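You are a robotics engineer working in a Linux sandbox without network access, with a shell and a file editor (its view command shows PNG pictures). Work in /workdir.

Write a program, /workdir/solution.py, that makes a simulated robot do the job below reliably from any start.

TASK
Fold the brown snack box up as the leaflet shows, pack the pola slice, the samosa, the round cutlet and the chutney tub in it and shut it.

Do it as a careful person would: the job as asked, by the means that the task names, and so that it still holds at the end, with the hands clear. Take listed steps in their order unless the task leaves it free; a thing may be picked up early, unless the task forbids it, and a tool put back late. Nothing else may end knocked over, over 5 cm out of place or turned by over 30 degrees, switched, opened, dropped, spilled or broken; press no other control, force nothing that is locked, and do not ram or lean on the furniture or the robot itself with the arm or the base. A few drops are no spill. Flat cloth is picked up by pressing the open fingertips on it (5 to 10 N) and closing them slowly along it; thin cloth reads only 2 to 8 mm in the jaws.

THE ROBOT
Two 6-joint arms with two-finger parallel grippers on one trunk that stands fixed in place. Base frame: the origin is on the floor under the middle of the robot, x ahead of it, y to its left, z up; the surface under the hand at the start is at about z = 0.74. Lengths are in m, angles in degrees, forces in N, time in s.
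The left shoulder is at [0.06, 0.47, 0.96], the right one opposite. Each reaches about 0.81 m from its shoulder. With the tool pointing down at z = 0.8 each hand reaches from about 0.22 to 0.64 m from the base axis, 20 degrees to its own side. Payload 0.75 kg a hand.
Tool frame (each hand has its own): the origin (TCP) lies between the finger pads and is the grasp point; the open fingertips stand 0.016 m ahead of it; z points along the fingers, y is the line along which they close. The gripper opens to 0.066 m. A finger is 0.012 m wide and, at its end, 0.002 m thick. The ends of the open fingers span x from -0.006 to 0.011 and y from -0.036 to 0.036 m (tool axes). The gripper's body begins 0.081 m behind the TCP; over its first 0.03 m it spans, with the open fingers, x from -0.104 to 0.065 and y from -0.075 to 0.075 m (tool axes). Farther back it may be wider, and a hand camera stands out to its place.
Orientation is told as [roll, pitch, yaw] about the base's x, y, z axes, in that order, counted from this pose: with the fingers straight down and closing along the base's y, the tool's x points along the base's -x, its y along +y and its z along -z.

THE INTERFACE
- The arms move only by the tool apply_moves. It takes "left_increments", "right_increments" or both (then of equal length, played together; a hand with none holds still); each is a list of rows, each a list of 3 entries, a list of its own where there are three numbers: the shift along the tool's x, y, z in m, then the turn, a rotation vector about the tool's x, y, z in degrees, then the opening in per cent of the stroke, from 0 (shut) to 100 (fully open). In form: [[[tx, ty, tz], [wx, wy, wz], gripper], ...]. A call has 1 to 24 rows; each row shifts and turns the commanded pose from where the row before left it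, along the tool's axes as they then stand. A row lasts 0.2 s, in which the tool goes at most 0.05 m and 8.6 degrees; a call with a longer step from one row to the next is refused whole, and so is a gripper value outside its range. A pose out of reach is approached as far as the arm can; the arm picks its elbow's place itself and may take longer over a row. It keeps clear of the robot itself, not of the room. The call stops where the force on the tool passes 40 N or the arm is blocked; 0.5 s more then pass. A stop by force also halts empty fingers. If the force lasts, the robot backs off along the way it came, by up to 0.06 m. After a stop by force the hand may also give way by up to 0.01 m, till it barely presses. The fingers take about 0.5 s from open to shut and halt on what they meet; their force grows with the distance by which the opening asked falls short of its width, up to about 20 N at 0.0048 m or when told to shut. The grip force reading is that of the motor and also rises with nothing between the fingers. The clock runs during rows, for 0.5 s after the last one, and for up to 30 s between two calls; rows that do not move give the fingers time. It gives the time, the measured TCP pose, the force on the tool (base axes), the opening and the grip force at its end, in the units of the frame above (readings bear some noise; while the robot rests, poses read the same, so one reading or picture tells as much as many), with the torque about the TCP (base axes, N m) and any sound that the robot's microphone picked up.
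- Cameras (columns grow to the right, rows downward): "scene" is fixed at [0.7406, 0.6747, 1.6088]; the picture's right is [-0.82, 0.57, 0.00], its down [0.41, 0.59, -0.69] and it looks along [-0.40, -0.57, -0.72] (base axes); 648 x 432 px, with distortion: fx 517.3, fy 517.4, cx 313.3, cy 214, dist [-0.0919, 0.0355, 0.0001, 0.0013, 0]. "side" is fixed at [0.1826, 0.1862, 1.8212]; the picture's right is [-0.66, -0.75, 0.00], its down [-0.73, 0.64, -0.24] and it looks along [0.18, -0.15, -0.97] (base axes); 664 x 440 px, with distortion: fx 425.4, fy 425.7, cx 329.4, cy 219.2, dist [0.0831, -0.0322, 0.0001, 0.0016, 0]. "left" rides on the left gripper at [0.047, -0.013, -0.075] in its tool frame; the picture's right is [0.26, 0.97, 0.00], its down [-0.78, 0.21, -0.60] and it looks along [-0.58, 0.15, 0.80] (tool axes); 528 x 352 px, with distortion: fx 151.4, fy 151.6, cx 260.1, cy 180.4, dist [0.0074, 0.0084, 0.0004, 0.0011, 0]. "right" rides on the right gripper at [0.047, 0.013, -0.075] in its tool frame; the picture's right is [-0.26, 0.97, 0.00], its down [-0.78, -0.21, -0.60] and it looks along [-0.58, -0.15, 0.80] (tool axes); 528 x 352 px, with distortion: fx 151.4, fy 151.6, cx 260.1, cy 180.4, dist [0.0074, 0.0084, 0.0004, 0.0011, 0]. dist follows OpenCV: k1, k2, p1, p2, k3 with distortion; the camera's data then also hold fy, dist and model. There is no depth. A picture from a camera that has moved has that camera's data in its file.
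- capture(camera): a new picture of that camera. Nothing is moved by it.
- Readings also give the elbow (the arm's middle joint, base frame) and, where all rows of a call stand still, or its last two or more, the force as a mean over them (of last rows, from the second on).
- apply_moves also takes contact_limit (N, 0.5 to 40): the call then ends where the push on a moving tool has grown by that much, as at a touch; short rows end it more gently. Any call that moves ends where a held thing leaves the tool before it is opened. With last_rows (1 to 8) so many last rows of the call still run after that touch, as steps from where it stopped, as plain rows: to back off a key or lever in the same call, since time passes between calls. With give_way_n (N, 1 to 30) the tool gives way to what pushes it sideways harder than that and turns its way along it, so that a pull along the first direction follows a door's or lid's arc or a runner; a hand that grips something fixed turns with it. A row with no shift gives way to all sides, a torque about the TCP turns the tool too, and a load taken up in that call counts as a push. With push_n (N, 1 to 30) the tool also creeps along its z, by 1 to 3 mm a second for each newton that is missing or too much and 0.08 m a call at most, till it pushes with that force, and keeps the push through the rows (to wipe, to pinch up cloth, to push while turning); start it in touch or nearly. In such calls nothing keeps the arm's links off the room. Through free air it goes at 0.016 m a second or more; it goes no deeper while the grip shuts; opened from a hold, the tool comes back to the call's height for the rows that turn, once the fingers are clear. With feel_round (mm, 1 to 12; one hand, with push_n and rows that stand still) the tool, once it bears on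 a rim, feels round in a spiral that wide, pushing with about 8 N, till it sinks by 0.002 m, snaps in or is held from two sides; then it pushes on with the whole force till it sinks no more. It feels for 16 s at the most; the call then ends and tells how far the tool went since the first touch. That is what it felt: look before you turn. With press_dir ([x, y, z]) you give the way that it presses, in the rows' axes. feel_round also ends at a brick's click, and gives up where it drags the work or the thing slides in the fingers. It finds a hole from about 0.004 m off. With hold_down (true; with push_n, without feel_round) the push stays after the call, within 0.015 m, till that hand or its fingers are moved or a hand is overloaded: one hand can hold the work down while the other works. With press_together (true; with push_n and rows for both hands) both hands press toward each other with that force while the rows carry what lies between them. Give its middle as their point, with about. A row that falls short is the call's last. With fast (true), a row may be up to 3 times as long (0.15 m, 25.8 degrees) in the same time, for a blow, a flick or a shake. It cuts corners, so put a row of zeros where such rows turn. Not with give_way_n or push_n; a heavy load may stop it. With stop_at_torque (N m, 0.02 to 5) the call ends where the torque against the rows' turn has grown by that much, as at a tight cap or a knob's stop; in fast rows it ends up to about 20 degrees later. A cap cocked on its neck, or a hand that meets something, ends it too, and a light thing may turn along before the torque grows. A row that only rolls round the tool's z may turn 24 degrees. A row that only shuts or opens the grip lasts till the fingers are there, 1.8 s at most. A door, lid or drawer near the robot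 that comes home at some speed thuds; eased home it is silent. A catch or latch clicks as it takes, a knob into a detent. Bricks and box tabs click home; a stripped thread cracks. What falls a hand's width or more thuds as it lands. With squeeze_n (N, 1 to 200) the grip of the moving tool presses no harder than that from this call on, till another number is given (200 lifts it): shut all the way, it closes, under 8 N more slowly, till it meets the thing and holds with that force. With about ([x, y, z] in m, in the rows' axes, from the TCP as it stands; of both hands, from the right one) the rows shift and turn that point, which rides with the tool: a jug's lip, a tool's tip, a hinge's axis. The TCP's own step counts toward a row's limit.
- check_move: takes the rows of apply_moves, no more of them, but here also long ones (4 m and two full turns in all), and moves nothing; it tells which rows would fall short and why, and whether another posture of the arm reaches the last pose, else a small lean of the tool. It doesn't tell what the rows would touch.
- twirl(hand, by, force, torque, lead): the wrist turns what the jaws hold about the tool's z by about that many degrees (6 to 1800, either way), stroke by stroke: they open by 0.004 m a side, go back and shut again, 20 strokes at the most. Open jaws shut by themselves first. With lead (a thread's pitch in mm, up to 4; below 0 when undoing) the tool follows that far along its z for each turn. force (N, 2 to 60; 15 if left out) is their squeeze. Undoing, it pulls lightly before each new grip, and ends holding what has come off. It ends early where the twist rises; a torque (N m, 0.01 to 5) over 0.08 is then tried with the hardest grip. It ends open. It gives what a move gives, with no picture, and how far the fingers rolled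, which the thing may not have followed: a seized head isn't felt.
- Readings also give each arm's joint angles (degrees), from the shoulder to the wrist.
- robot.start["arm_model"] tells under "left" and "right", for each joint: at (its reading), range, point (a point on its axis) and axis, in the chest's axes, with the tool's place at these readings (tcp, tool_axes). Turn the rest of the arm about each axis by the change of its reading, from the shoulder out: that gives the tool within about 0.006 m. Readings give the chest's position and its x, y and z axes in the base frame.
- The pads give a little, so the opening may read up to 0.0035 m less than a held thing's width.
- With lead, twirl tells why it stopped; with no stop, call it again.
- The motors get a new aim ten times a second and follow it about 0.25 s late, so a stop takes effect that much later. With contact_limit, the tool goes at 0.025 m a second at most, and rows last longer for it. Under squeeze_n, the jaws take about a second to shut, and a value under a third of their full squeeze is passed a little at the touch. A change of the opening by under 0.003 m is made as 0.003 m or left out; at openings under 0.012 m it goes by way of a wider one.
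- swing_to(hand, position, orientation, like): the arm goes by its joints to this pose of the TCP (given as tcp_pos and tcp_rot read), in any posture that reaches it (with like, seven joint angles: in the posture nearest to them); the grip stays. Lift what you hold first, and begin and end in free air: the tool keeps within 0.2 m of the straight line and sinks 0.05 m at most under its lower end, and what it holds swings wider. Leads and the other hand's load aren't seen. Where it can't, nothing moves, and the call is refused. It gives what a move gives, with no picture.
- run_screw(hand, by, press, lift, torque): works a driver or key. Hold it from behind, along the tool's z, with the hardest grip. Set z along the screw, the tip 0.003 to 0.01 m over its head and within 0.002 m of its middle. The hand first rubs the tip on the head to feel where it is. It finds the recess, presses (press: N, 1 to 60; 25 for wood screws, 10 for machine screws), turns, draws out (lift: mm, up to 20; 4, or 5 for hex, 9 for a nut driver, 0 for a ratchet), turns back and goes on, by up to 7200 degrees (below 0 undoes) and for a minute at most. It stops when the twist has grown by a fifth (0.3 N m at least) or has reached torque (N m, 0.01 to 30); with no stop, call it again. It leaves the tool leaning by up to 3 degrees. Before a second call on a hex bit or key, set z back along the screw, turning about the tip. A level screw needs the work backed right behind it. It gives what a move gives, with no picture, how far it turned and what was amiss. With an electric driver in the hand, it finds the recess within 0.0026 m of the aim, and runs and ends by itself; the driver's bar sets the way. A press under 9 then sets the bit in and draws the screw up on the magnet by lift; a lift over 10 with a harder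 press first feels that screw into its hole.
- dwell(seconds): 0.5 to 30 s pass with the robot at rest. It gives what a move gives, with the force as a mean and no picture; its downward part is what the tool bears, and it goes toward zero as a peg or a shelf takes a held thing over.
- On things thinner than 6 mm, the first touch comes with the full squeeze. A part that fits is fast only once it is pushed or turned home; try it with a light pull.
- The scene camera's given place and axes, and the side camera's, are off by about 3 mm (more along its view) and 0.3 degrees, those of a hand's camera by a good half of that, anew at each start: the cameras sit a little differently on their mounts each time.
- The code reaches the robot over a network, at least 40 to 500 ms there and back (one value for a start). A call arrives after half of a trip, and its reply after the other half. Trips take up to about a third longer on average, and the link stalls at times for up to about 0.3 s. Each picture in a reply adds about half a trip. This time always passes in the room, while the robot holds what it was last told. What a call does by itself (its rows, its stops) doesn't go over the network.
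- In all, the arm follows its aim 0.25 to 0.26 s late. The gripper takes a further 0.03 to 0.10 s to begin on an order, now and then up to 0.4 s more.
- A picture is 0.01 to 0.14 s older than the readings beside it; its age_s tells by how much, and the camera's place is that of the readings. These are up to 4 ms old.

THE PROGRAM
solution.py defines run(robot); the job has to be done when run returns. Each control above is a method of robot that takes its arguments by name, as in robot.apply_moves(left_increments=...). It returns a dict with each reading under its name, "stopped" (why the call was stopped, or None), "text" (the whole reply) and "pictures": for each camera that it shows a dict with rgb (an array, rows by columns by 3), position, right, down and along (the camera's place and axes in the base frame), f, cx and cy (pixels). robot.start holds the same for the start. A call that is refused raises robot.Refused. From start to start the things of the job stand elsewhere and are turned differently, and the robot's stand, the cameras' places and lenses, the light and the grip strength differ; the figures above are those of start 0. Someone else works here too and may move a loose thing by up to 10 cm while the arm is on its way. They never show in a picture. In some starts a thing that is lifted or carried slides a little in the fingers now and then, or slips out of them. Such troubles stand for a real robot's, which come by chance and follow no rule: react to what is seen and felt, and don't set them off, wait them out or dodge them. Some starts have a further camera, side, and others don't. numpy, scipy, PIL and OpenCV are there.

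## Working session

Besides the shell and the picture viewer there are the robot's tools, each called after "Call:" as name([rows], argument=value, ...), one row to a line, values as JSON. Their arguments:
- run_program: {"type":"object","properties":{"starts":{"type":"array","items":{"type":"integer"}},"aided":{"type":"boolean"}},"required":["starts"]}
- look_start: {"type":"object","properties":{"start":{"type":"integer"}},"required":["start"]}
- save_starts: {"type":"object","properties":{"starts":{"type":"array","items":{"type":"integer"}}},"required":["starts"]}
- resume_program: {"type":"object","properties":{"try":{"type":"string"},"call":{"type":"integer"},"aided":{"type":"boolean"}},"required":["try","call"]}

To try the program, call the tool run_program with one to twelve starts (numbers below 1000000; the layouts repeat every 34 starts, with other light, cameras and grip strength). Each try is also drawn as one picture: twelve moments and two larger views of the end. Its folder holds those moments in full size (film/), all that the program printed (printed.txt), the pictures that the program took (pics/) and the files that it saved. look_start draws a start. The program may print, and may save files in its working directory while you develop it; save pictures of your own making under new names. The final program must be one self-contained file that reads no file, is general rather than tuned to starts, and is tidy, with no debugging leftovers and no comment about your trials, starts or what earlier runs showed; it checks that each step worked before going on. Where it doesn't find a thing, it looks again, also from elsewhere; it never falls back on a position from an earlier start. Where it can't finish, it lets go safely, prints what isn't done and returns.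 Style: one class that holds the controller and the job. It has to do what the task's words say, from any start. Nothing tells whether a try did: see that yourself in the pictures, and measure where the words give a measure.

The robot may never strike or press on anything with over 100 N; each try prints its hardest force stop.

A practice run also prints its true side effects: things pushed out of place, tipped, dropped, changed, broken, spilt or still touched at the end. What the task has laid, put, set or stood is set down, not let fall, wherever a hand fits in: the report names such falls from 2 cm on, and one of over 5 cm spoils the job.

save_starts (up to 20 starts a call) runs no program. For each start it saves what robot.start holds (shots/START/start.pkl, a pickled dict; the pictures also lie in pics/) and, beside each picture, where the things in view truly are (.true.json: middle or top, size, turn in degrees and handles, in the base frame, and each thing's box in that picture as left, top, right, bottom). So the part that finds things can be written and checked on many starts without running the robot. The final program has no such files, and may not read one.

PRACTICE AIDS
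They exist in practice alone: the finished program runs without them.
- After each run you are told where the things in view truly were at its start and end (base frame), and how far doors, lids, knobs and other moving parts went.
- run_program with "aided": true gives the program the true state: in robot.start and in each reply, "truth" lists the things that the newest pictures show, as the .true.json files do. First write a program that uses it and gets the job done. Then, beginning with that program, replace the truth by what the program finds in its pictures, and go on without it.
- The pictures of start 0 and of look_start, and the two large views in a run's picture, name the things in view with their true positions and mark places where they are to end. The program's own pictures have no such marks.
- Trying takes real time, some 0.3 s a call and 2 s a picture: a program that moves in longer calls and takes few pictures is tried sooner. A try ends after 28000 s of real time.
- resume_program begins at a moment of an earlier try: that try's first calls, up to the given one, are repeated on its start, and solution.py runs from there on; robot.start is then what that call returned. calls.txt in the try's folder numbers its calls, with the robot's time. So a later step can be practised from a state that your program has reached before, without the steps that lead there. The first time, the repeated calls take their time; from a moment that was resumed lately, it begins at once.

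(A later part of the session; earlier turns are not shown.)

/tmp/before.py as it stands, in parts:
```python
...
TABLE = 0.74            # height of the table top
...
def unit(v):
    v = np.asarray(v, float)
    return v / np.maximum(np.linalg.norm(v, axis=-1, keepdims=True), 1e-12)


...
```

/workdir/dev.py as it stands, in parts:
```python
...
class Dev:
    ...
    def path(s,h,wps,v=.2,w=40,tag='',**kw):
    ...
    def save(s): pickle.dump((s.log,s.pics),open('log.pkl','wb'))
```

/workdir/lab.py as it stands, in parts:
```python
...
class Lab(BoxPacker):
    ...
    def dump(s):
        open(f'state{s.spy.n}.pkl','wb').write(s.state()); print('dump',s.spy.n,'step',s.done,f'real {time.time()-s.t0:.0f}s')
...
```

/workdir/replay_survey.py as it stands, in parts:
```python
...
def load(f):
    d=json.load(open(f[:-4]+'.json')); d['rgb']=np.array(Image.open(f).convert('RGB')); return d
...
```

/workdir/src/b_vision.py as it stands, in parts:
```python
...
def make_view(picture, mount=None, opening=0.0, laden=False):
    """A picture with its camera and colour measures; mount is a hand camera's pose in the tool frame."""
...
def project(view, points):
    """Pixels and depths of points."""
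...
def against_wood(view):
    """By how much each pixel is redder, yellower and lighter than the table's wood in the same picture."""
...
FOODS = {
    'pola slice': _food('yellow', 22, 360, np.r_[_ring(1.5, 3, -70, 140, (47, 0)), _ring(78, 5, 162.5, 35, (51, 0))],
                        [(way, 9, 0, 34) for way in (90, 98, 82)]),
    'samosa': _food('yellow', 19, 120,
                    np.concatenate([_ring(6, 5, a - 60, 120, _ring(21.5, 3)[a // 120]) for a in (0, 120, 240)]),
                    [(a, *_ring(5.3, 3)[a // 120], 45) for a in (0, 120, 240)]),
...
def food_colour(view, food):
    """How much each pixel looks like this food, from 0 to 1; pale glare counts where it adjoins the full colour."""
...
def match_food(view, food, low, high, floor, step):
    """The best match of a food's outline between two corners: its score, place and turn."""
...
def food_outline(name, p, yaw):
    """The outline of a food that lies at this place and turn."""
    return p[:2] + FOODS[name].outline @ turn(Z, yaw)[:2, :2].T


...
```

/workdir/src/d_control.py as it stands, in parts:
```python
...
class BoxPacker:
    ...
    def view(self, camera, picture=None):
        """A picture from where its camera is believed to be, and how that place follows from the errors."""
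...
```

```bash
cd /workdir; grep -n "def against_wood" -B45 -A22 src/b_vision.py; ls *.py | tr '\n' ' '; grep -n "def view(self" -A22 src/d_control.py;  grep -n "def picture(self" -A22 src/d_control.py
```

```text
215-            offsets.append(offset / noise)
216-            weights.append(clear * used[panel] * rims['weight'] / 4)
217-            spot = rims['pixel'][:, None]
218-            open_view = (sample(view['known'], spot) > 0.9) & (sample(view['warm'], spot) > 0.25)
219-            counted.append(open_view[:, 0] * used[panel] * rims['weight'] / 4)
220-        rows, offsets, weights, counted = map(np.concatenate, (rows, offsets, weights, counted))
221-        rows, change = rows @ play, np.zeros(len(play))
222-        for width in np.geomspace(max(2.0, 1.2 * reach), max(1.5, 0.4 * reach), 5):
223-            trust = weights / (1 + ((offsets - rows @ change) / width) ** 2) ** 2
224-            normal = (rows.T * trust) @ rows + np.eye(len(play))
225-            change = np.linalg.solve(normal, (rows.T * trust) @ offsets - scaled)
226-        scaled += change
227-        state = play @ scaled
228-    found = np.minimum(weights, counted) * (abs(offsets - rows @ change) < 2.5)
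229-    return state, play @ np.linalg.solve(normal, play.T), found.sum() / max(counted.sum(), 15)
230-
231-
232-def fold_score(views, box, name):
233-    """How well the edges of the panels that a crease moves lie on edges in the pictures.
234-
235-    The lid may hide any panel, so with it all edges count, and its face has to lie on card."""
236-    frames, score = panel_frames(box), 0.0
237-    R, t = frames['lid']
238-    face = np.array([(x, y, 0) for x in np.linspace(-0.08, 0.08, 9) for y in np.linspace(0.16, 0.335, 10)]) @ R.T + t
239-    for view in views:
240-        rims = visible_rims(view, frames)
241-        own = (MOVED_BY[RIM_PANEL[rims['index']], CREASES.index(name)] | (name == 'back')) & ~rims['crease']
242-        if own.any():
243-            rims = {key: value[own] for key, value in rims.items()}
244-            offset, clear = find_edges(view, rims, 4)
245-            shown = sample(view['known'], rims['pixel'][:, None])[:, 0] > 0.9
246-            score += np.sum(rims['weight'] * (clear / (1 + (offset / 2.5) ** 2) - 0.25 * shown))
247-        if name == 'back':
248-            pixels, depth = project(view, face)
249-            score -= np.sum(sample(view['known'] - view['card'], pixels[None]) * (depth > 0.02))
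250-    return score
251-
252-
253-def ground_pixels(view, low, high, z, step):
254-    """Pixels of a level grid of points between two corners; rows run along y and columns along x."""
255-    x, y = (np.arange(a, b, step) for a, b in zip(low, high))
256-    pixels, depth = project(view, np.stack(np.broadcast_arrays(x[None, :], y[:, None], z), -1))
257-    return np.where(depth[..., None] > 0.02, pixels, -10)
258-
259-
260:def against_wood(view):
261-    """By how much each pixel is redder, yellower and lighter than the table's wood in the same picture."""
262-    red = (view['warm'] - view['tan']) / 2
263-    colours = np.array([red, view['warm'] - red, view['light']])
264-    wood = (red > 0.25) & (colours[1] > 0.15) & (view['tan'] < 0) & (view['hidden'] == 0)
265-    usual = np.median(colours[:, wood], 1) if wood.sum() > 2000 else np.array([0.36, 0.31, 4.4])
266-    return colours - usual[:, None, None]
267-
268-
269-def materials(view):
270-    """Masks of the pixels that show card, that show card or wood, and that show anything but the dark robot."""
271-    red, yellow, light = against_wood(view)
272-    known = (view['hidden'] == 0) & ((light > -0.25) | (view['warm'] > 0.45))
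273-    brown = known & (view['warm'] > 0.27) & (yellow < 0.16)
274-    return [mask.astype('f') for mask in (brown & (yellow - red > 0.08), brown, known)]
275-
276-
277-def search_box(views, box, low, high, yaws, step=0.004):
278-    """The box moved to the place between two corners, and the turn, at which its outline best covers the card seen."""
279-    half = int(0.5 / step)
280-    low, high = np.array(low[:2]) - half * step, np.array(high[:2]) + (half + 1) * step
281-    middle, found = np.r_[(low + high) / 2, TABLE + CARD / 2], []
282-    signs = [sample(2 * view['card'] - view['known'], ground_pixels(view, low, high, TABLE, step)) for view in views]
build.py cache_surveys.py carrylog.py dev.py ed.py edge_eval.py ends.py ex.py exp1.py geo.py gripexp.py inside.py lab.py lab_old.py mont.py off.py planstats.py reach_all.py reach_lid.py relook.py relook2.py replay_survey.py solution.py st.py t1.py t10.py t11.py t12.py t13.py t14.py t15.py t16.py t17.py t2.py t3.py t33.py t33b.py t37.py t37b.py t37c.py t4.py t5.py t6.py t7.py t8.py t9.py tab.py tfood.py tmap.py tmap2.py tmap3.py unused.py vis.py 265:    def view(self, camera, picture=None):
266-        """A picture from where its camera is believed to be, and how that place follows from the errors."""
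267-        picture = picture or self.picture(camera)
268-        follows = np.zeros((6, len(self.doubt)))
269-        if camera in self.fixed:
270-            view = make_view(picture)
271-            follows[:, self.PARTS[camera]] = np.eye(6)
272-            return dict(moved_view(view, view['position'], self.fixed[camera]), follows=follows)
273-        arm = self.arms[camera]
274-        view = make_view(picture, arm.mount, self.reading[camera + '_opening'], arm.laden)
275-        q, _ = inverse(arm, *view['tool'], arm.q)
276-        p, R = true_pose(arm, q)
277-        lever = R @ (arm.mount[0] + arm.error[12:15])
278-        stand, mount = np.eye(6), np.kron(np.eye(2), R)
279-        stand[:3, 3:], mount[:3, 3:] = -cross_matrix(p - arm.points[1]), cross_matrix(lever) @ R
280-        follows[:, self.PARTS[camera]] = np.hstack([forward(arm, q + arm.error[:6])[2], stand, mount])
281-        return dict(view, position=p + lever, axes=arm.mount[1] @ (R @ spin(arm.error[15:])).T, tool=(p, R),
282-                    follows=follows)
283-
284-    def fit(self, views, box, shift, twist, reaches, unsure=()):
285-        """One fit of the box, from a guess that may be off by shift (m) and twist (degrees)."""
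286-        worked = {name for folds in self.unsure.values() for name in folds[0]}
287-        creases = [(4 if name in worked else 1.2) * (abs(box[name]) > 0.5 and name not in unsure) for name in CREASES]
262:    def picture(self, camera):
263-        return self.robot.capture(camera=camera)['pictures'][camera]
264-
265-    def view(self, camera, picture=None):
266-        """A picture from where its camera is believed to be, and how that place follows from the errors."""
267-        picture = picture or self.picture(camera)
268-        follows = np.zeros((6, len(self.doubt)))
269-        if camera in self.fixed:
270-            view = make_view(picture)
271-            follows[:, self.PARTS[camera]] = np.eye(6)
272-            return dict(moved_view(view, view['position'], self.fixed[camera]), follows=follows)
273-        arm = self.arms[camera]
274-        view = make_view(picture, arm.mount, self.reading[camera + '_opening'], arm.laden)
275-        q, _ = inverse(arm, *view['tool'], arm.q)
276-        p, R = true_pose(arm, q)
277-        lever = R @ (arm.mount[0] + arm.error[12:15])
278-        stand, mount = np.eye(6), np.kron(np.eye(2), R)
279-        stand[:3, 3:], mount[:3, 3:] = -cross_matrix(p - arm.points[1]), cross_matrix(lever) @ R
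280-        follows[:, self.PARTS[camera]] = np.hstack([forward(arm, q + arm.error[:6])[2], stand, mount])
281-        return dict(view, position=p + lever, axes=arm.mount[1] @ (R @ spin(arm.error[15:])).T, tool=(p, R),
282-                    follows=follows)
283-
284-    def fit(self, views, box, shift, twist, reaches, unsure=()):
```

```bash
cd /workdir; cat tfood.py | head -50; grep -n "def make_view" -A32 src/b_vision.py; ls runs/168_start2077/pics | grep right.png | sort -n | tail -60 | head -20 | tr '\n' ' '; cat runs/168_start2077/pics/867_right.json | head -c 900
```

```text
from off import *
import json
from PIL import Image
def pic(run,n):
    d=json.load(open(f'runs/{run}/pics/{n}_right.json')); d={k:(np.array(v) if isinstance(v,list) else v) for k,v in d.items()}
    d['rgb']=np.array(Image.open(f'runs/{run}/pics/{n}_right.png').convert('RGB')); return d
def getview(s,run,n):
    P=pic(run,n); arm=s.arms['right']; arm.laden=False; s.reading={'right_opening':.066}
    v=make_view(P,arm.mount,.066,False); q=posture(arm,*v['tool'],0)
    if q is not None: arm.q=q
    return s.view('right',P)
if __name__=='__main__':
    s=Off('128_start32',772); F=FOODS['pola slice']
    for n in (842,849,912,916,923,983,987):
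        v=getview(s,'134_start32',n); out=[]
        for sk in (0,.01,.016,.02):
            F.skirt=sk; c=np.array([.548,-.155]); m=match_food(v,F,c-.025,c+.025,BOARD,.001); out.append(f'{I(m.p[:2]*1e3)} {m.yaw} {m.score:.2f}')
        print(n,I(v['position']*1e3),' | '.join(out))
9:def make_view(picture, mount=None, opening=0.0, laden=False):
10-    """A picture with its camera and colour measures; mount is a hand camera's pose in the tool frame."""
11-    position, axes = camera_pose(picture)
12-    tool = None if mount is None else (position - axes.T @ mount[1] @ mount[0], axes.T @ mount[1])
13-    smooth = cv2.GaussianBlur(picture['rgb'].astype('f'), (0, 0), 0.7)
14-    red, green, blue = np.moveaxis(np.log(smooth + 10), -1, 0)
15-    view = dict(position=position, axes=axes,
16-                focus=np.array([picture['f'], picture.get('fy', picture['f'])]),
17-                centre=np.array([picture['cx'], picture['cy']]),
18-                dist=np.array(picture.get('dist', [0] * 5), float),
19-                rgb=smooth, tan=2 * green - red - blue, warm=red - blue, light=green,
20-                hidden=np.zeros(red.shape, 'f'), tool=tool)
21-    if tool is not None:
22-        for side in (-1, 1):
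23-            corners = tool[0] + finger_points(side, opening) @ tool[1].T
24-            between = np.concatenate([corners[:, None] * t + corners * (1 - t) for t in (0, 0.25, 0.5)])
25-            pixels, _ = project(view, between.reshape(-1, 3))
26-            cv2.fillConvexPoly(view['hidden'], cv2.convexHull(np.round(pixels).astype(np.int32)), 1)
27-        if laden:
28-            pixels, _ = project(view, tool[0] + np.c_[_ring(0.045), np.full(24, 0.005)] @ tool[1].T)
29-            cv2.fillConvexPoly(view['hidden'], cv2.convexHull(np.round(pixels).astype(np.int32)), 1)
30-        view['hidden'] = cv2.dilate(view['hidden'], np.ones((7, 7)))
31-    view['card'], view['brown'], view['known'] = materials(view)
32-    return view
33-
34-
35-def project(view, points):
36-    """Pixels and depths of points."""
37-    local = (points - view['position']) @ view['axes'].T
38-    depth = local[..., 2]
39-    x, y = np.moveaxis(local[..., :2] / np.maximum(depth, 1e-3)[..., None], -1, 0)
40-    k1, k2, p1, p2, k3 = view['dist']
41-    r2 = np.minimum(x * x + y * y, 1.3 * np.sum((view['centre'] / view['focus']) ** 2))
012_right.png 016_right.png 019_right.png 454_right.png 461_right.png 466_right.png 482_right.png 487_right.png 521_right.png 779_right.png 804_right.png 810_right.png 820_right.png 831_right.png 835_right.png 839_right.png 841_right.png 845_right.png 851_right.png 855_right.png {"position": [0.3636, 0.0259, 0.9126], "right": [-0.0573, 0.9918, 0.1137], "down": [0.7568, -0.0312, 0.653], "along": [0.6511, 0.1235, -0.7488], "f": 151.4, "cx": 260.1, "cy": 180.4, "fy": 151.6, "dist": [0.0074, 0.0084, 0.0004, 0.0011, 0], "model": "radial", "age_s": 0.03}
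```

```bash
cd /workdir; cat off.py | head -40; cat > tsun.py <<'E'
from off import *
import json,sys
from PIL import Image
def pic(run,n,cam='right'):
    d=json.load(open(f'runs/{run}/pics/{n}_{cam}.json')); d={k:(np.array(v) if isinstance(v,list) else v) for k,v in d.items()}
    d['rgb']=np.array(Image.open(f'runs/{run}/pics/{n}_{cam}.png').convert('RGB')); return d
if __name__=='__main__':
    run='168_start2077'
    import pickle,glob
    st=pickle.load(open(sorted(glob.glob('shots/*/start.pkl'))[0],'rb'))
    rows=[]
    for n in (831,835,839,845,861,867,871):
        P=pic(run,n); v=make_view(P)
        v['hidden'][:]=0
        red,yellow,light=against_wood(v)
        c=food_colour(v,FOODS['pola slice'])
        g=lambda a,lo,hi: np.repeat((np.clip((a-lo)/(hi-lo),0,1)*255).astype('u1')[...,None],3,2)
        rows.append(np.hstack([P['rgb'],g(c,0,1),g(yellow,-0.1,0.4),g(light,0,1.2)]))
    Image.fromarray(np.vstack(rows)).resize((1600,1866)).save('v/m.png')
E
python3 tsun.py
```

```text
from lab import *
class Off(Lab):
    def __init__(s,run,n):
        s.setstate(open(glob.glob(f'/workdir/runs/{run}*/state{n}.pkl')[0],'rb').read())
```

View /workdir/v/m.png

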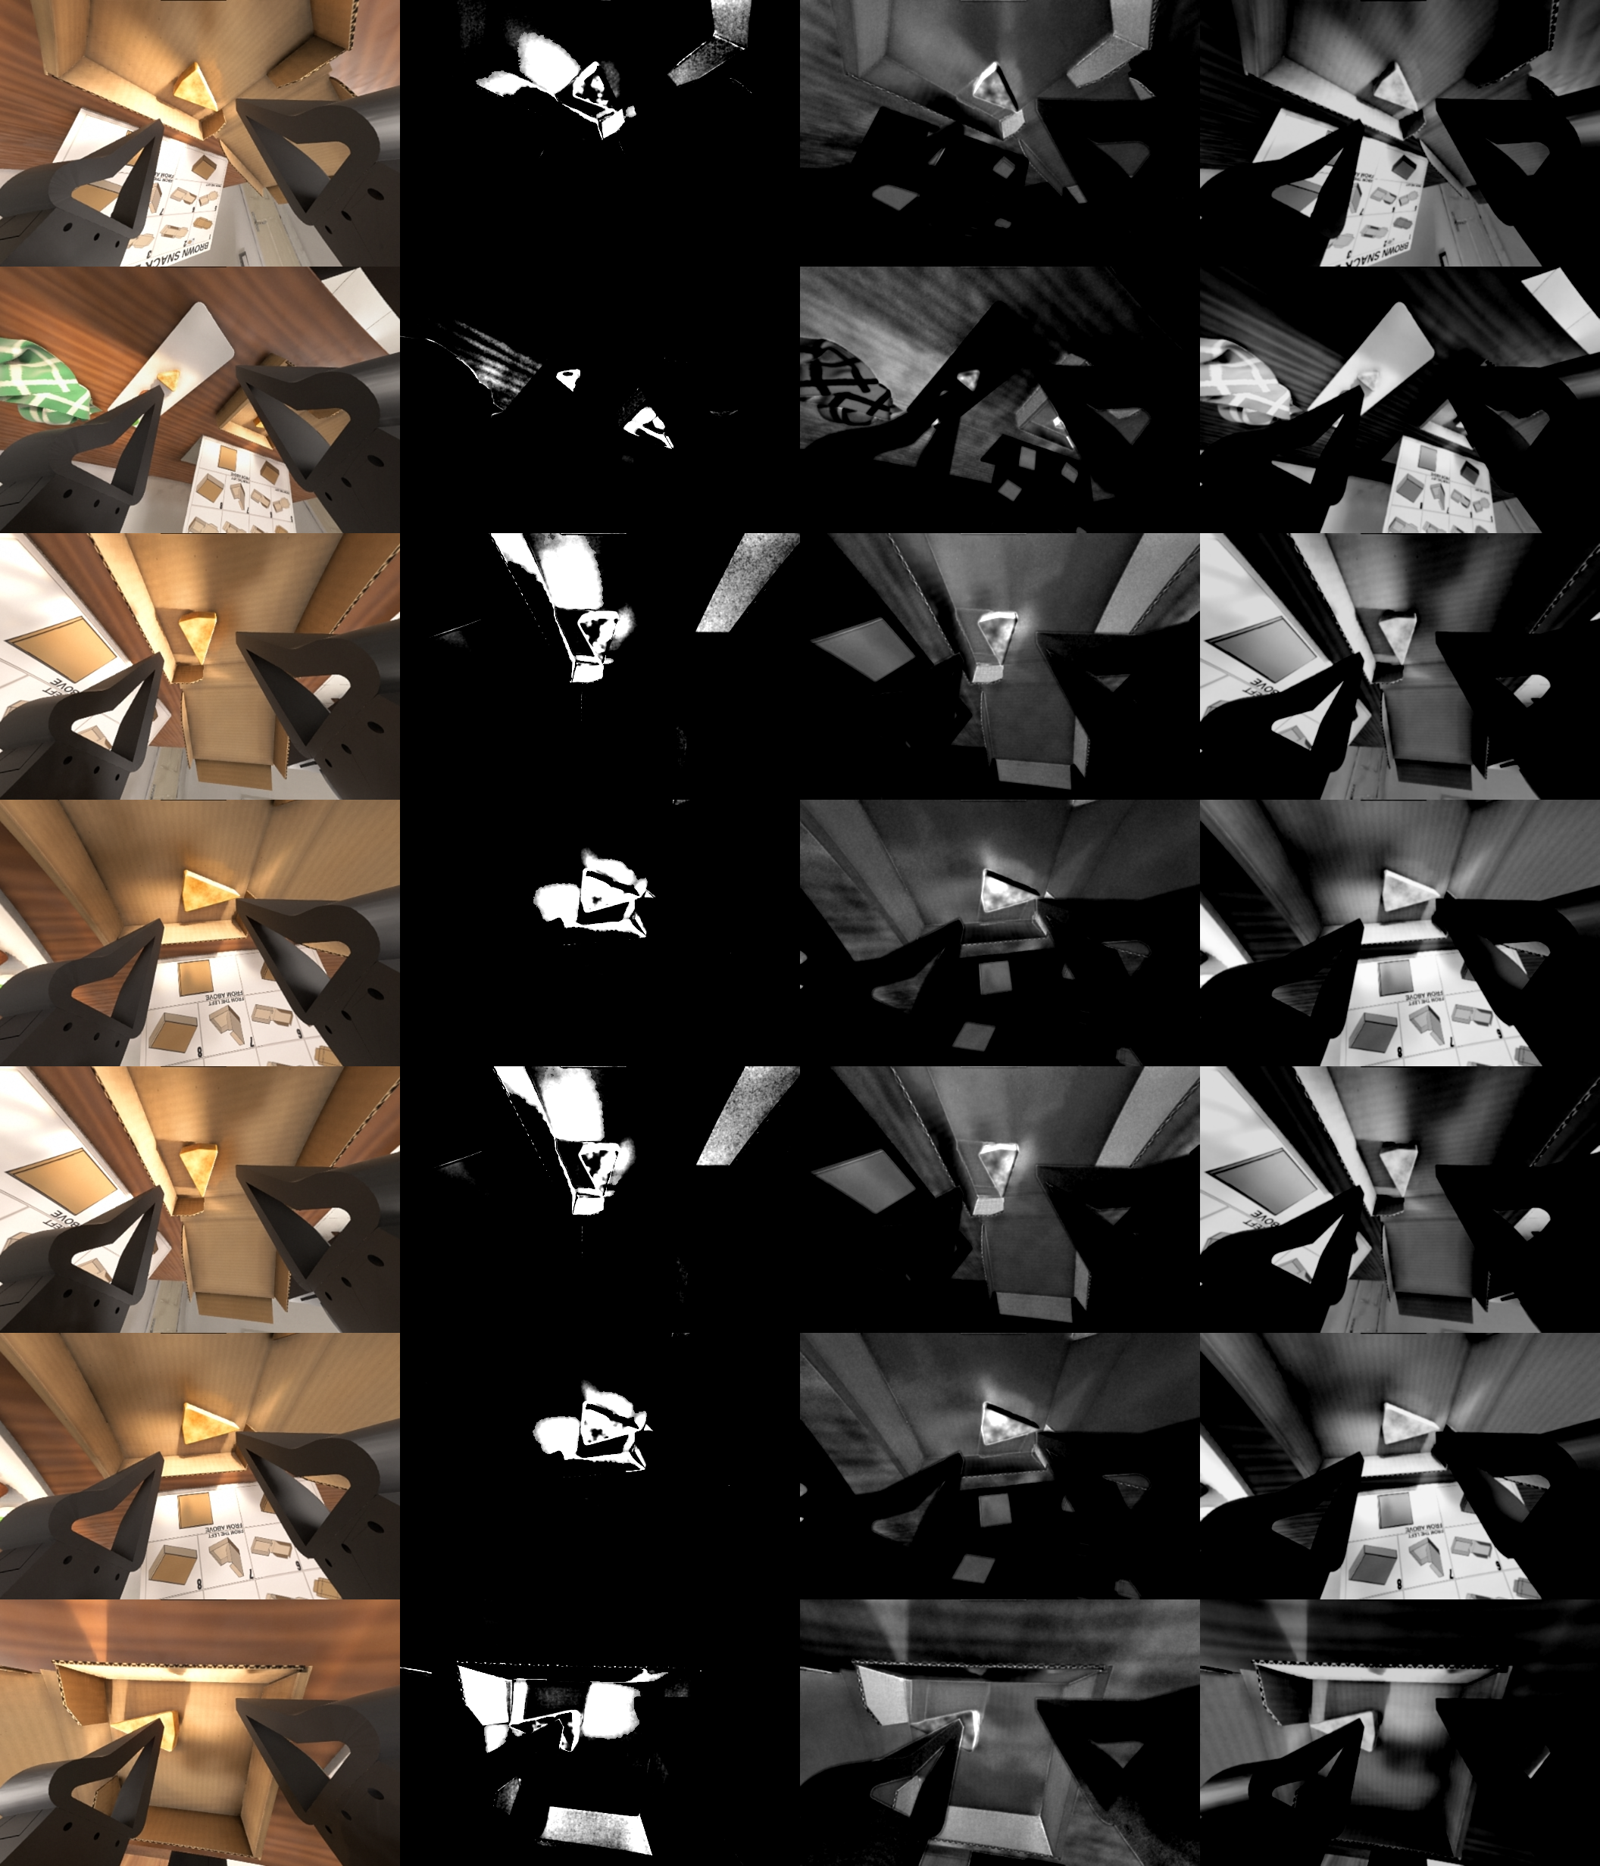

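```bash
cd /workdir; cat > tsun2.py <<'E'
from tsun import *
def masks(view,food):
    red, yellow, light = against_wood(view)
    clip=np.clip((view['rgb'][...,0]-240)/10,0,1)
    def likeness(glare):
        ramps = [(yellow + glare - 0.1) / 0.1, (red + 0.3) / 0.06+5*clip, (view['tan'] - 0.02) / 0.08]
        return np.prod(np.clip(ramps, 0, 1), 0).astype('f') * (view['hidden'] == 0)
    return likeness(0)
run='168_start2077'
rows=[]
g=lambda a,lo,hi: np.repeat((np.clip((a-lo)/(hi-lo),0,1)*255).astype('u1')[...,None],3,2)
for n,cam in ((810,'right'),(831,'right'),(835,'right'),(839,'right'),(845,'right'),(871,'right'),(833,'side')):
    P=pic(run,n,cam); v=make_view(P)
    red,yellow,light=against_wood(v)
    r=np.hstack([P['rgb'],g(masks(v,None),0,1),g(v['tan'],-0.1,0.6),g(v['rgb'][...,0],235,255)])
    rows.append(cv2.resize(r,(1600,266)))
Image.fromarray(np.vstack(rows)).save('v/m.png')
P=pic(run,831); 
for y in range(85,150,8): print([tuple(int(c) for c in P['rgb'][y,x]) for x in range(200,290,12)])
E
python3 tsun2.py
```

```text
[(249, 185, 116), (245, 181, 113), (232, 171, 109), (202, 150, 98), (127, 90, 59), (255, 214, 132), (204, 148, 90), (208, 155, 100)]
[(250, 188, 121), (254, 193, 125), (248, 186, 120), (199, 144, 90), (144, 87, 32), (255, 255, 216), (201, 145, 90), (213, 154, 96)]
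[(254, 192, 126), (255, 198, 131), (254, 194, 127), (150, 94, 51), (255, 227, 139), (255, 223, 131), (186, 134, 84), (211, 152, 93)]
[(255, 194, 129), (255, 201, 135), (179, 122, 71), (172, 96, 36), (255, 245, 157), (254, 211, 117), (255, 243, 217), (212, 153, 94)]
[(244, 181, 117), (228, 166, 107), (172, 121, 80), (255, 212, 109), (255, 252, 169), (255, 228, 135), (255, 254, 210), (219, 158, 97)]
[(251, 207, 144), (171, 121, 81), (171, 119, 78), (255, 244, 152), (255, 254, 172), (255, 228, 135), (254, 240, 150), (203, 145, 87)]
[(255, 255, 206), (153, 106, 66), (157, 110, 73), (178, 124, 82), (199, 147, 79), (253, 221, 124), (248, 211, 115), (195, 167, 134)]
[(255, 255, 218), (254, 252, 195), (209, 161, 107), (151, 103, 69), (183, 128, 83), (178, 123, 80), (255, 222, 137), (255, 253, 200)]
[(255, 255, 229), (255, 255, 209), (255, 247, 186), (255, 223, 158), (148, 101, 64), (209, 151, 100), (230, 171, 113), (119, 74, 38)]
```

View /workdir/v/m.png

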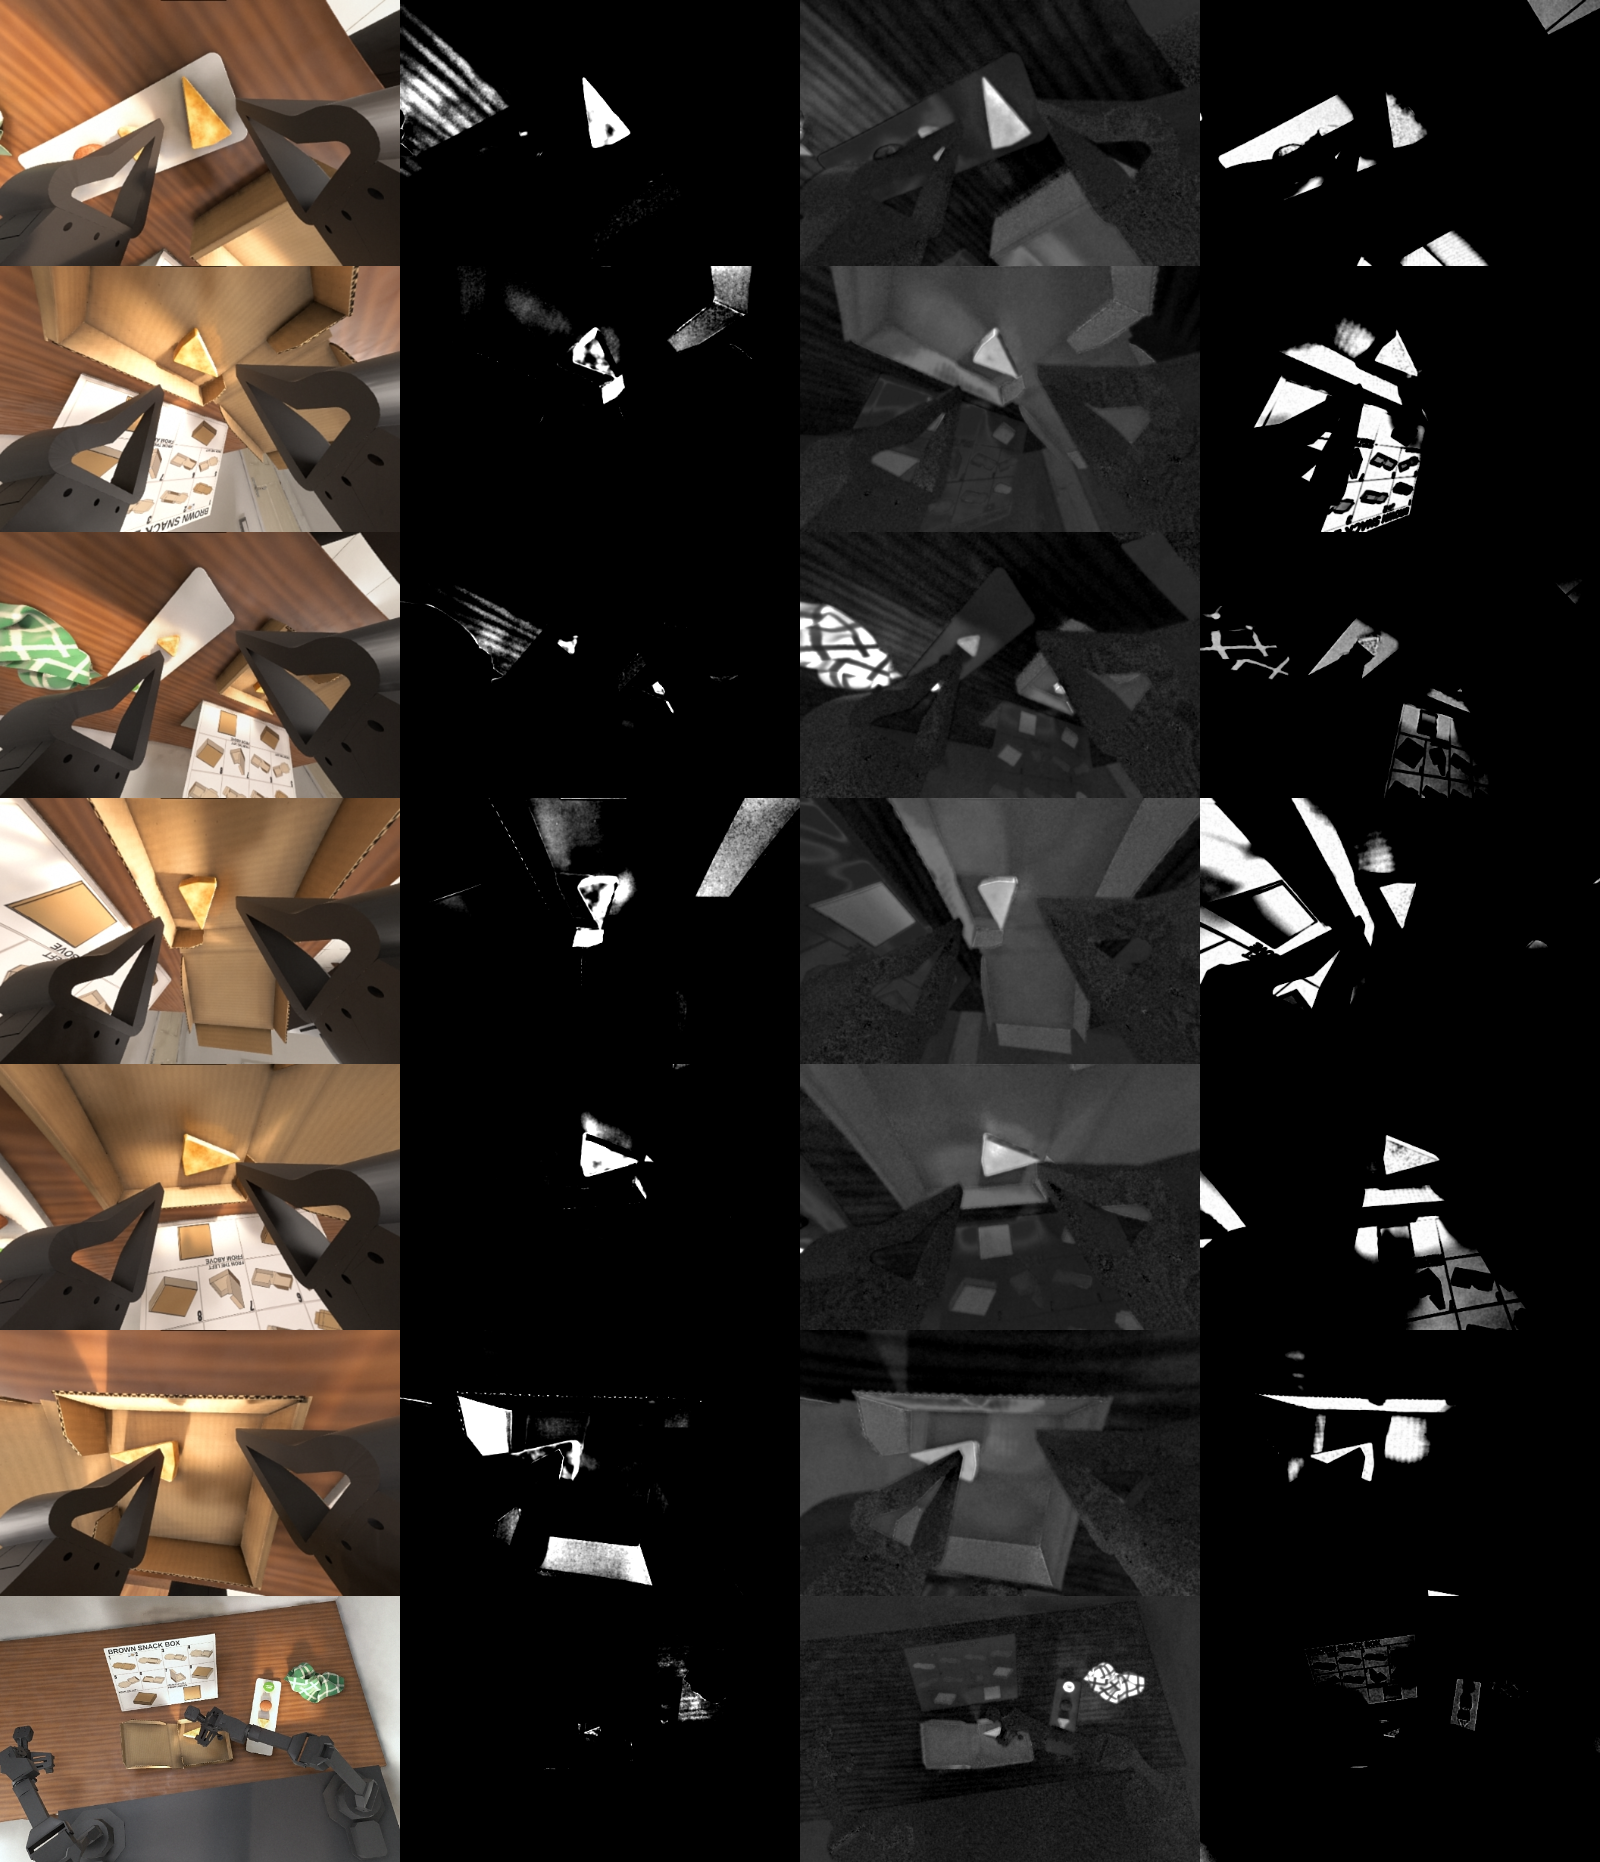

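```bash
cd /workdir; cat inside.py | head -30; cat > tsun3.py <<'E'
from tsun import *
import glob,re,os,pickle
from multiprocessing import Pool
import lab
G=match_food.__globals__
old=G['food_colour']
def tanmask(view,food):
    red, yellow, light = against_wood(view)
    ramps=[(yellow-red-T0)/0.1,(view['warm']-view['tan']+0.06)/0.06,(view['warm']-0.25)/0.1]
    return np.prod(np.clip(ramps, 0, 1), 0).astype('f') * (view['hidden'] == 0)
T0=0.27
def job(run):
    cv2.setNumThreads(1)
    ns=sorted(int(os.path.basename(f).split('_')[0]) for f in glob.glob(f'runs/{run}/pics/*_right.png'))
    ns=[n for n in ns if n>560][:60]
    out=[]
    for n in ns:
        P=pic(run,n if n>99 else f'{n:03d}'); v=make_view(P)
        if not 0.87<v['position'][2]<0.96: continue
        # where the TCP points
        a=v['axes'][2]; d=unit(a-0.35*v['axes'][1]); c=v['position']+d*(TABLE-v['position'][2])/d[2]
        for name in ('pola slice','samosa'):
            r=[]
            for f in (old,tanmask):
                G['food_colour']=f
                m=match_food(v,FOODS[name],c-0.06,c+0.06,TABLE+0.005,0.003); r.append((m.score,m.p[:2],m.yaw))
            if max(r[0][0],r[1][0])>0.5: out.append((run,n,name,r))
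    return out
if __name__=='__main__':
    runs=[os.path.basename(r) for r in sorted(glob.glob('runs/16[78]_start*'))]
    res=sum(Pool(2).map(job,runs,1),[])
    pickle.dump(res,open('sun3.pkl','wb'))
    print(len(res))
E
time timeout 400 python3 tsun3.py
```

```text
import sys,glob,cv2,os,numpy as np
A=[];B=[]
for r in sorted(glob.glob(f'runs/{sys.argv[1]}_*')):
    fs=sorted(glob.glob(r+'/pics/*_right.png'),key=lambda f:int(os.path.basename(f).split('_')[0]))
    def tub(f):
        h=cv2.cvtColor(cv2.imread(f)[40:260,120:420],cv2.COLOR_BGR2HSV); return ((h[...,0]>38)&(h[...,0]<62)&(h[...,1]>110)&(h[...,2]>70)).sum()
    k=max(i for i in range(len(fs)-16,len(fs)) if tub(fs[i])>700 and True) if any(tub(f)>700 for f in fs[-16:]) else -1
    for L,f in((A,fs[k]),(B,fs[-1])):
        im=cv2.resize(cv2.imread(f)[0:300,70:470],(400,300)); cv2.putText(im,r.split('start')[1]+' '+os.path.basename(f)[:4],(4,18),0,.6,(0,255,255),2); L.append(im)
for L,n in((A,'a'),(B,'b')):
    while len(L)%4: L.append(L[0]*0)
    cv2.imwrite(f'v/{n}.png',np.vstack([np.hstack(L[i:i+4]) for i in range(0,len(L),4)]))
305
real	0m59.950s
user	1m55.382s
sys	0m0.814s
```

```bash
cd /workdir; cat > tsun4.py <<'E'
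import pickle,numpy as np
res=pickle.load(open('sun3.pkl','rb'))
s=np.array([[r[0][0],r[1][0]] for *_,r in res])
print('old>.55',(s[:,0]>.55).sum(),'new>.55',(s[:,1]>.55).sum(),'new wins',((s[:,1]>s[:,0])).sum())
print(np.percentile(s[:,0],[5,25,50,75]).round(2),np.percentile(s[:,1],[5,25,50,75]).round(2))
for run,n,name,r in res:
    per=360 if name[0]=='p' else 120
    d=np.linalg.norm(r[0][1]-r[1][1])*1e3; dy=(r[0][2]-r[1][2]+per/2)%per-per/2
    if r[1][0]>r[0][0] and r[1][0]>.55 and (d>4.5 or abs(dy)>10 or r[0][0]<.55): print(run[4:],n,name[:4],f'{r[0][0]:.2f} {r[1][0]:.2f} d={d:.0f} dy={dy:.0f}')
print('low old:')
for run,n,name,r in res:
    if .5<r[0][0]<.66 and r[1][0]<r[0][0]: print(run[4:],n,name[:4],f'{r[0][0]:.2f} {r[1][0]:.2f}',end=' | ')
E
python3 tsun4.py
```

```text
old>.55 279 new>.55 187 new wins 75
[0.17 0.68 0.8  0.87] [0.   0.29 0.64 0.82]
start2066 854 pola 0.54 0.66 d=9 dy=144
start2069 802 samo 0.13 0.75 d=36 dy=8
start2069 818 samo 0.17 0.71 d=56 dy=8
start2069 853 samo 0.00 0.73 d=229 dy=-48
start2071 888 pola 0.60 0.66 d=18 dy=120
start2072 861 pola 0.80 0.82 d=7 dy=0
start2088 741 samo 0.20 0.82 d=39 dy=16
start2088 755 pola 0.69 0.72 d=6 dy=-144
start2089 806 pola 0.64 0.66 d=21 dy=120
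start2096 808 samo 0.09 0.73 d=108 dy=-40
start2073 860 samo 0.00 0.67 d=251 dy=40
start2074 842 pola 0.65 0.67 d=24 dy=-24
start2074 889 samo 0.00 0.65 d=75 dy=-56
start2075 781 pola 0.71 0.71 d=7 dy=0
start2076 753 samo 0.26 0.81 d=72 dy=48
start2076 764 samo 0.23 0.61 d=52 dy=16
start2077 820 pola 0.61 0.63 d=59 dy=-168
start2077 831 pola 0.60 0.85 d=83 dy=-64
start2077 839 pola 0.57 0.93 d=61 dy=-64
start2077 845 pola 0.66 0.86 d=60 dy=-56
start2077 855 samo 0.34 0.68 d=18 dy=-48
start2077 861 pola 0.58 0.89 d=74 dy=-168
start2077 867 pola 0.67 0.89 d=60 dy=-56
start2077 892 samo 0.31 0.68 d=18 dy=-32
start2077 898 pola 0.58 0.90 d=77 dy=-168
start2077 904 pola 0.66 0.90 d=60 dy=-56
start2077 928 samo 0.02 0.69 d=75 dy=24
start2077 934 pola 0.58 0.93 d=18 dy=-40
start2077 940 pola 0.66 0.89 d=59 dy=-56
start2077 968 samo 0.03 0.72 d=73 dy=24
start2077 974 pola 0.00 0.90 d=180 dy=-88
start2077 980 pola 0.65 0.89 d=60 dy=-56
start2077 1007 samo 0.33 0.67 d=24 dy=-48
start2077 1013 pola 0.00 0.91 d=182 dy=-88
start2077 1019 pola 0.64 0.87 d=60 dy=-56
start2077 1044 samo 0.32 0.68 d=21 dy=-48
start2077 1050 pola 0.57 0.92 d=60 dy=-64
start2077 1056 pola 0.67 0.88 d=59 dy=-56
start2078 785 pola 0.67 0.71 d=9 dy=152
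start2080 831 samo 0.00 0.66 d=155 dy=48
start2082 806 samo 0.17 0.80 d=36 dy=8
start2082 817 samo 0.17 0.65 d=106 dy=-24
start2082 852 pola 0.55 0.59 d=91 dy=-128
start2082 852 samo 0.00 0.63 d=253 dy=-56
start2083 839 samo 0.14 0.68 d=93 dy=-32
start2084 778 pola 0.57 0.65 d=21 dy=32
low old:
start2064 733 pola 0.61 0.51 | start2067 882 pola 0.66 0.65 | start2069 853 pola 0.62 0.60 | start2070 799 samo 0.52 0.27 | start2070 812 pola 0.64 0.06 | start2071 912 samo 0.65 0.13 | start2089 847 pola 0.62 0.45 | start2074 808 samo 0.60 0.08 | start2075 884 samo 0.60 0.33 | start2077 871 pola 0.62 0.54 | start2077 908 pola 0.60 0.52 | start2077 948 pola 0.63 0.55 | start2077 974 samo 0.55 0.14 | start2077 988 pola 0.60 0.50 | start2077 1025 pola 0.61 0.55 | start2077 1063 pola 0.60 0.51 | start2078 759 pola 0.66 0.58 | start2080 798 pola 0.66 0.06 | start2083 874 pola 0.60 0.06 | start2084 809 pola 0.64 0.61 | start2084 848 pola 0.58 0.00 | start2084 877 samo 0.66 0.14 | 
```

```bash
cd /workdir; cat > tsun5.py <<'E'
from tsun3 import *
res=pickle.load(open('sun3.pkl','rb'))
want=[('2069',802),('2069',853),('2088',741),('2096',808),('2076',753),('2082',806),('2077',968),('2072',861),('2088',755),('2078',785)]
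T=[]
g=lambda a: np.repeat((a*255).astype('u1')[...,None],3,2)
for run,n,name,r in res:
    if (run[-4:],n) in want and r[1][0]>r[0][0] and r[1][0]>.6:
        P=pic(run,n); v=make_view(P); im=P['rgb'].copy()
        for (sc,p,yaw),col in zip(r,((0,0,255),(0,255,0))):
            if sc>.5:
                o=food_outline(name,np.r_[p,0],yaw); px=project(v,np.c_[o,np.full(len(o),TABLE+.005+.9*FOODS[name].height)])[0]
                cv2.polylines(im,[px.astype(np.int32)],True,col,1)
        cv2.putText(im,f'{run[-4:]} {n} {name[:4]} {r[0][0]:.2f} {r[1][0]:.2f}',(90,18),0,.6,(255,255,0),2)
        T.append(np.hstack([x[:260,90:410] for x in (im,g(old(v,FOODS[name])),g(tanmask(v,None)))]))
while len(T)%2: T.append(T[0]*0)
Image.fromarray(np.vstack([np.hstack(T[i:i+2]) for i in range(0,len(T),2)])).save('v/m.png')
E
python3 tsun5.py
```

```text
(no output)
```

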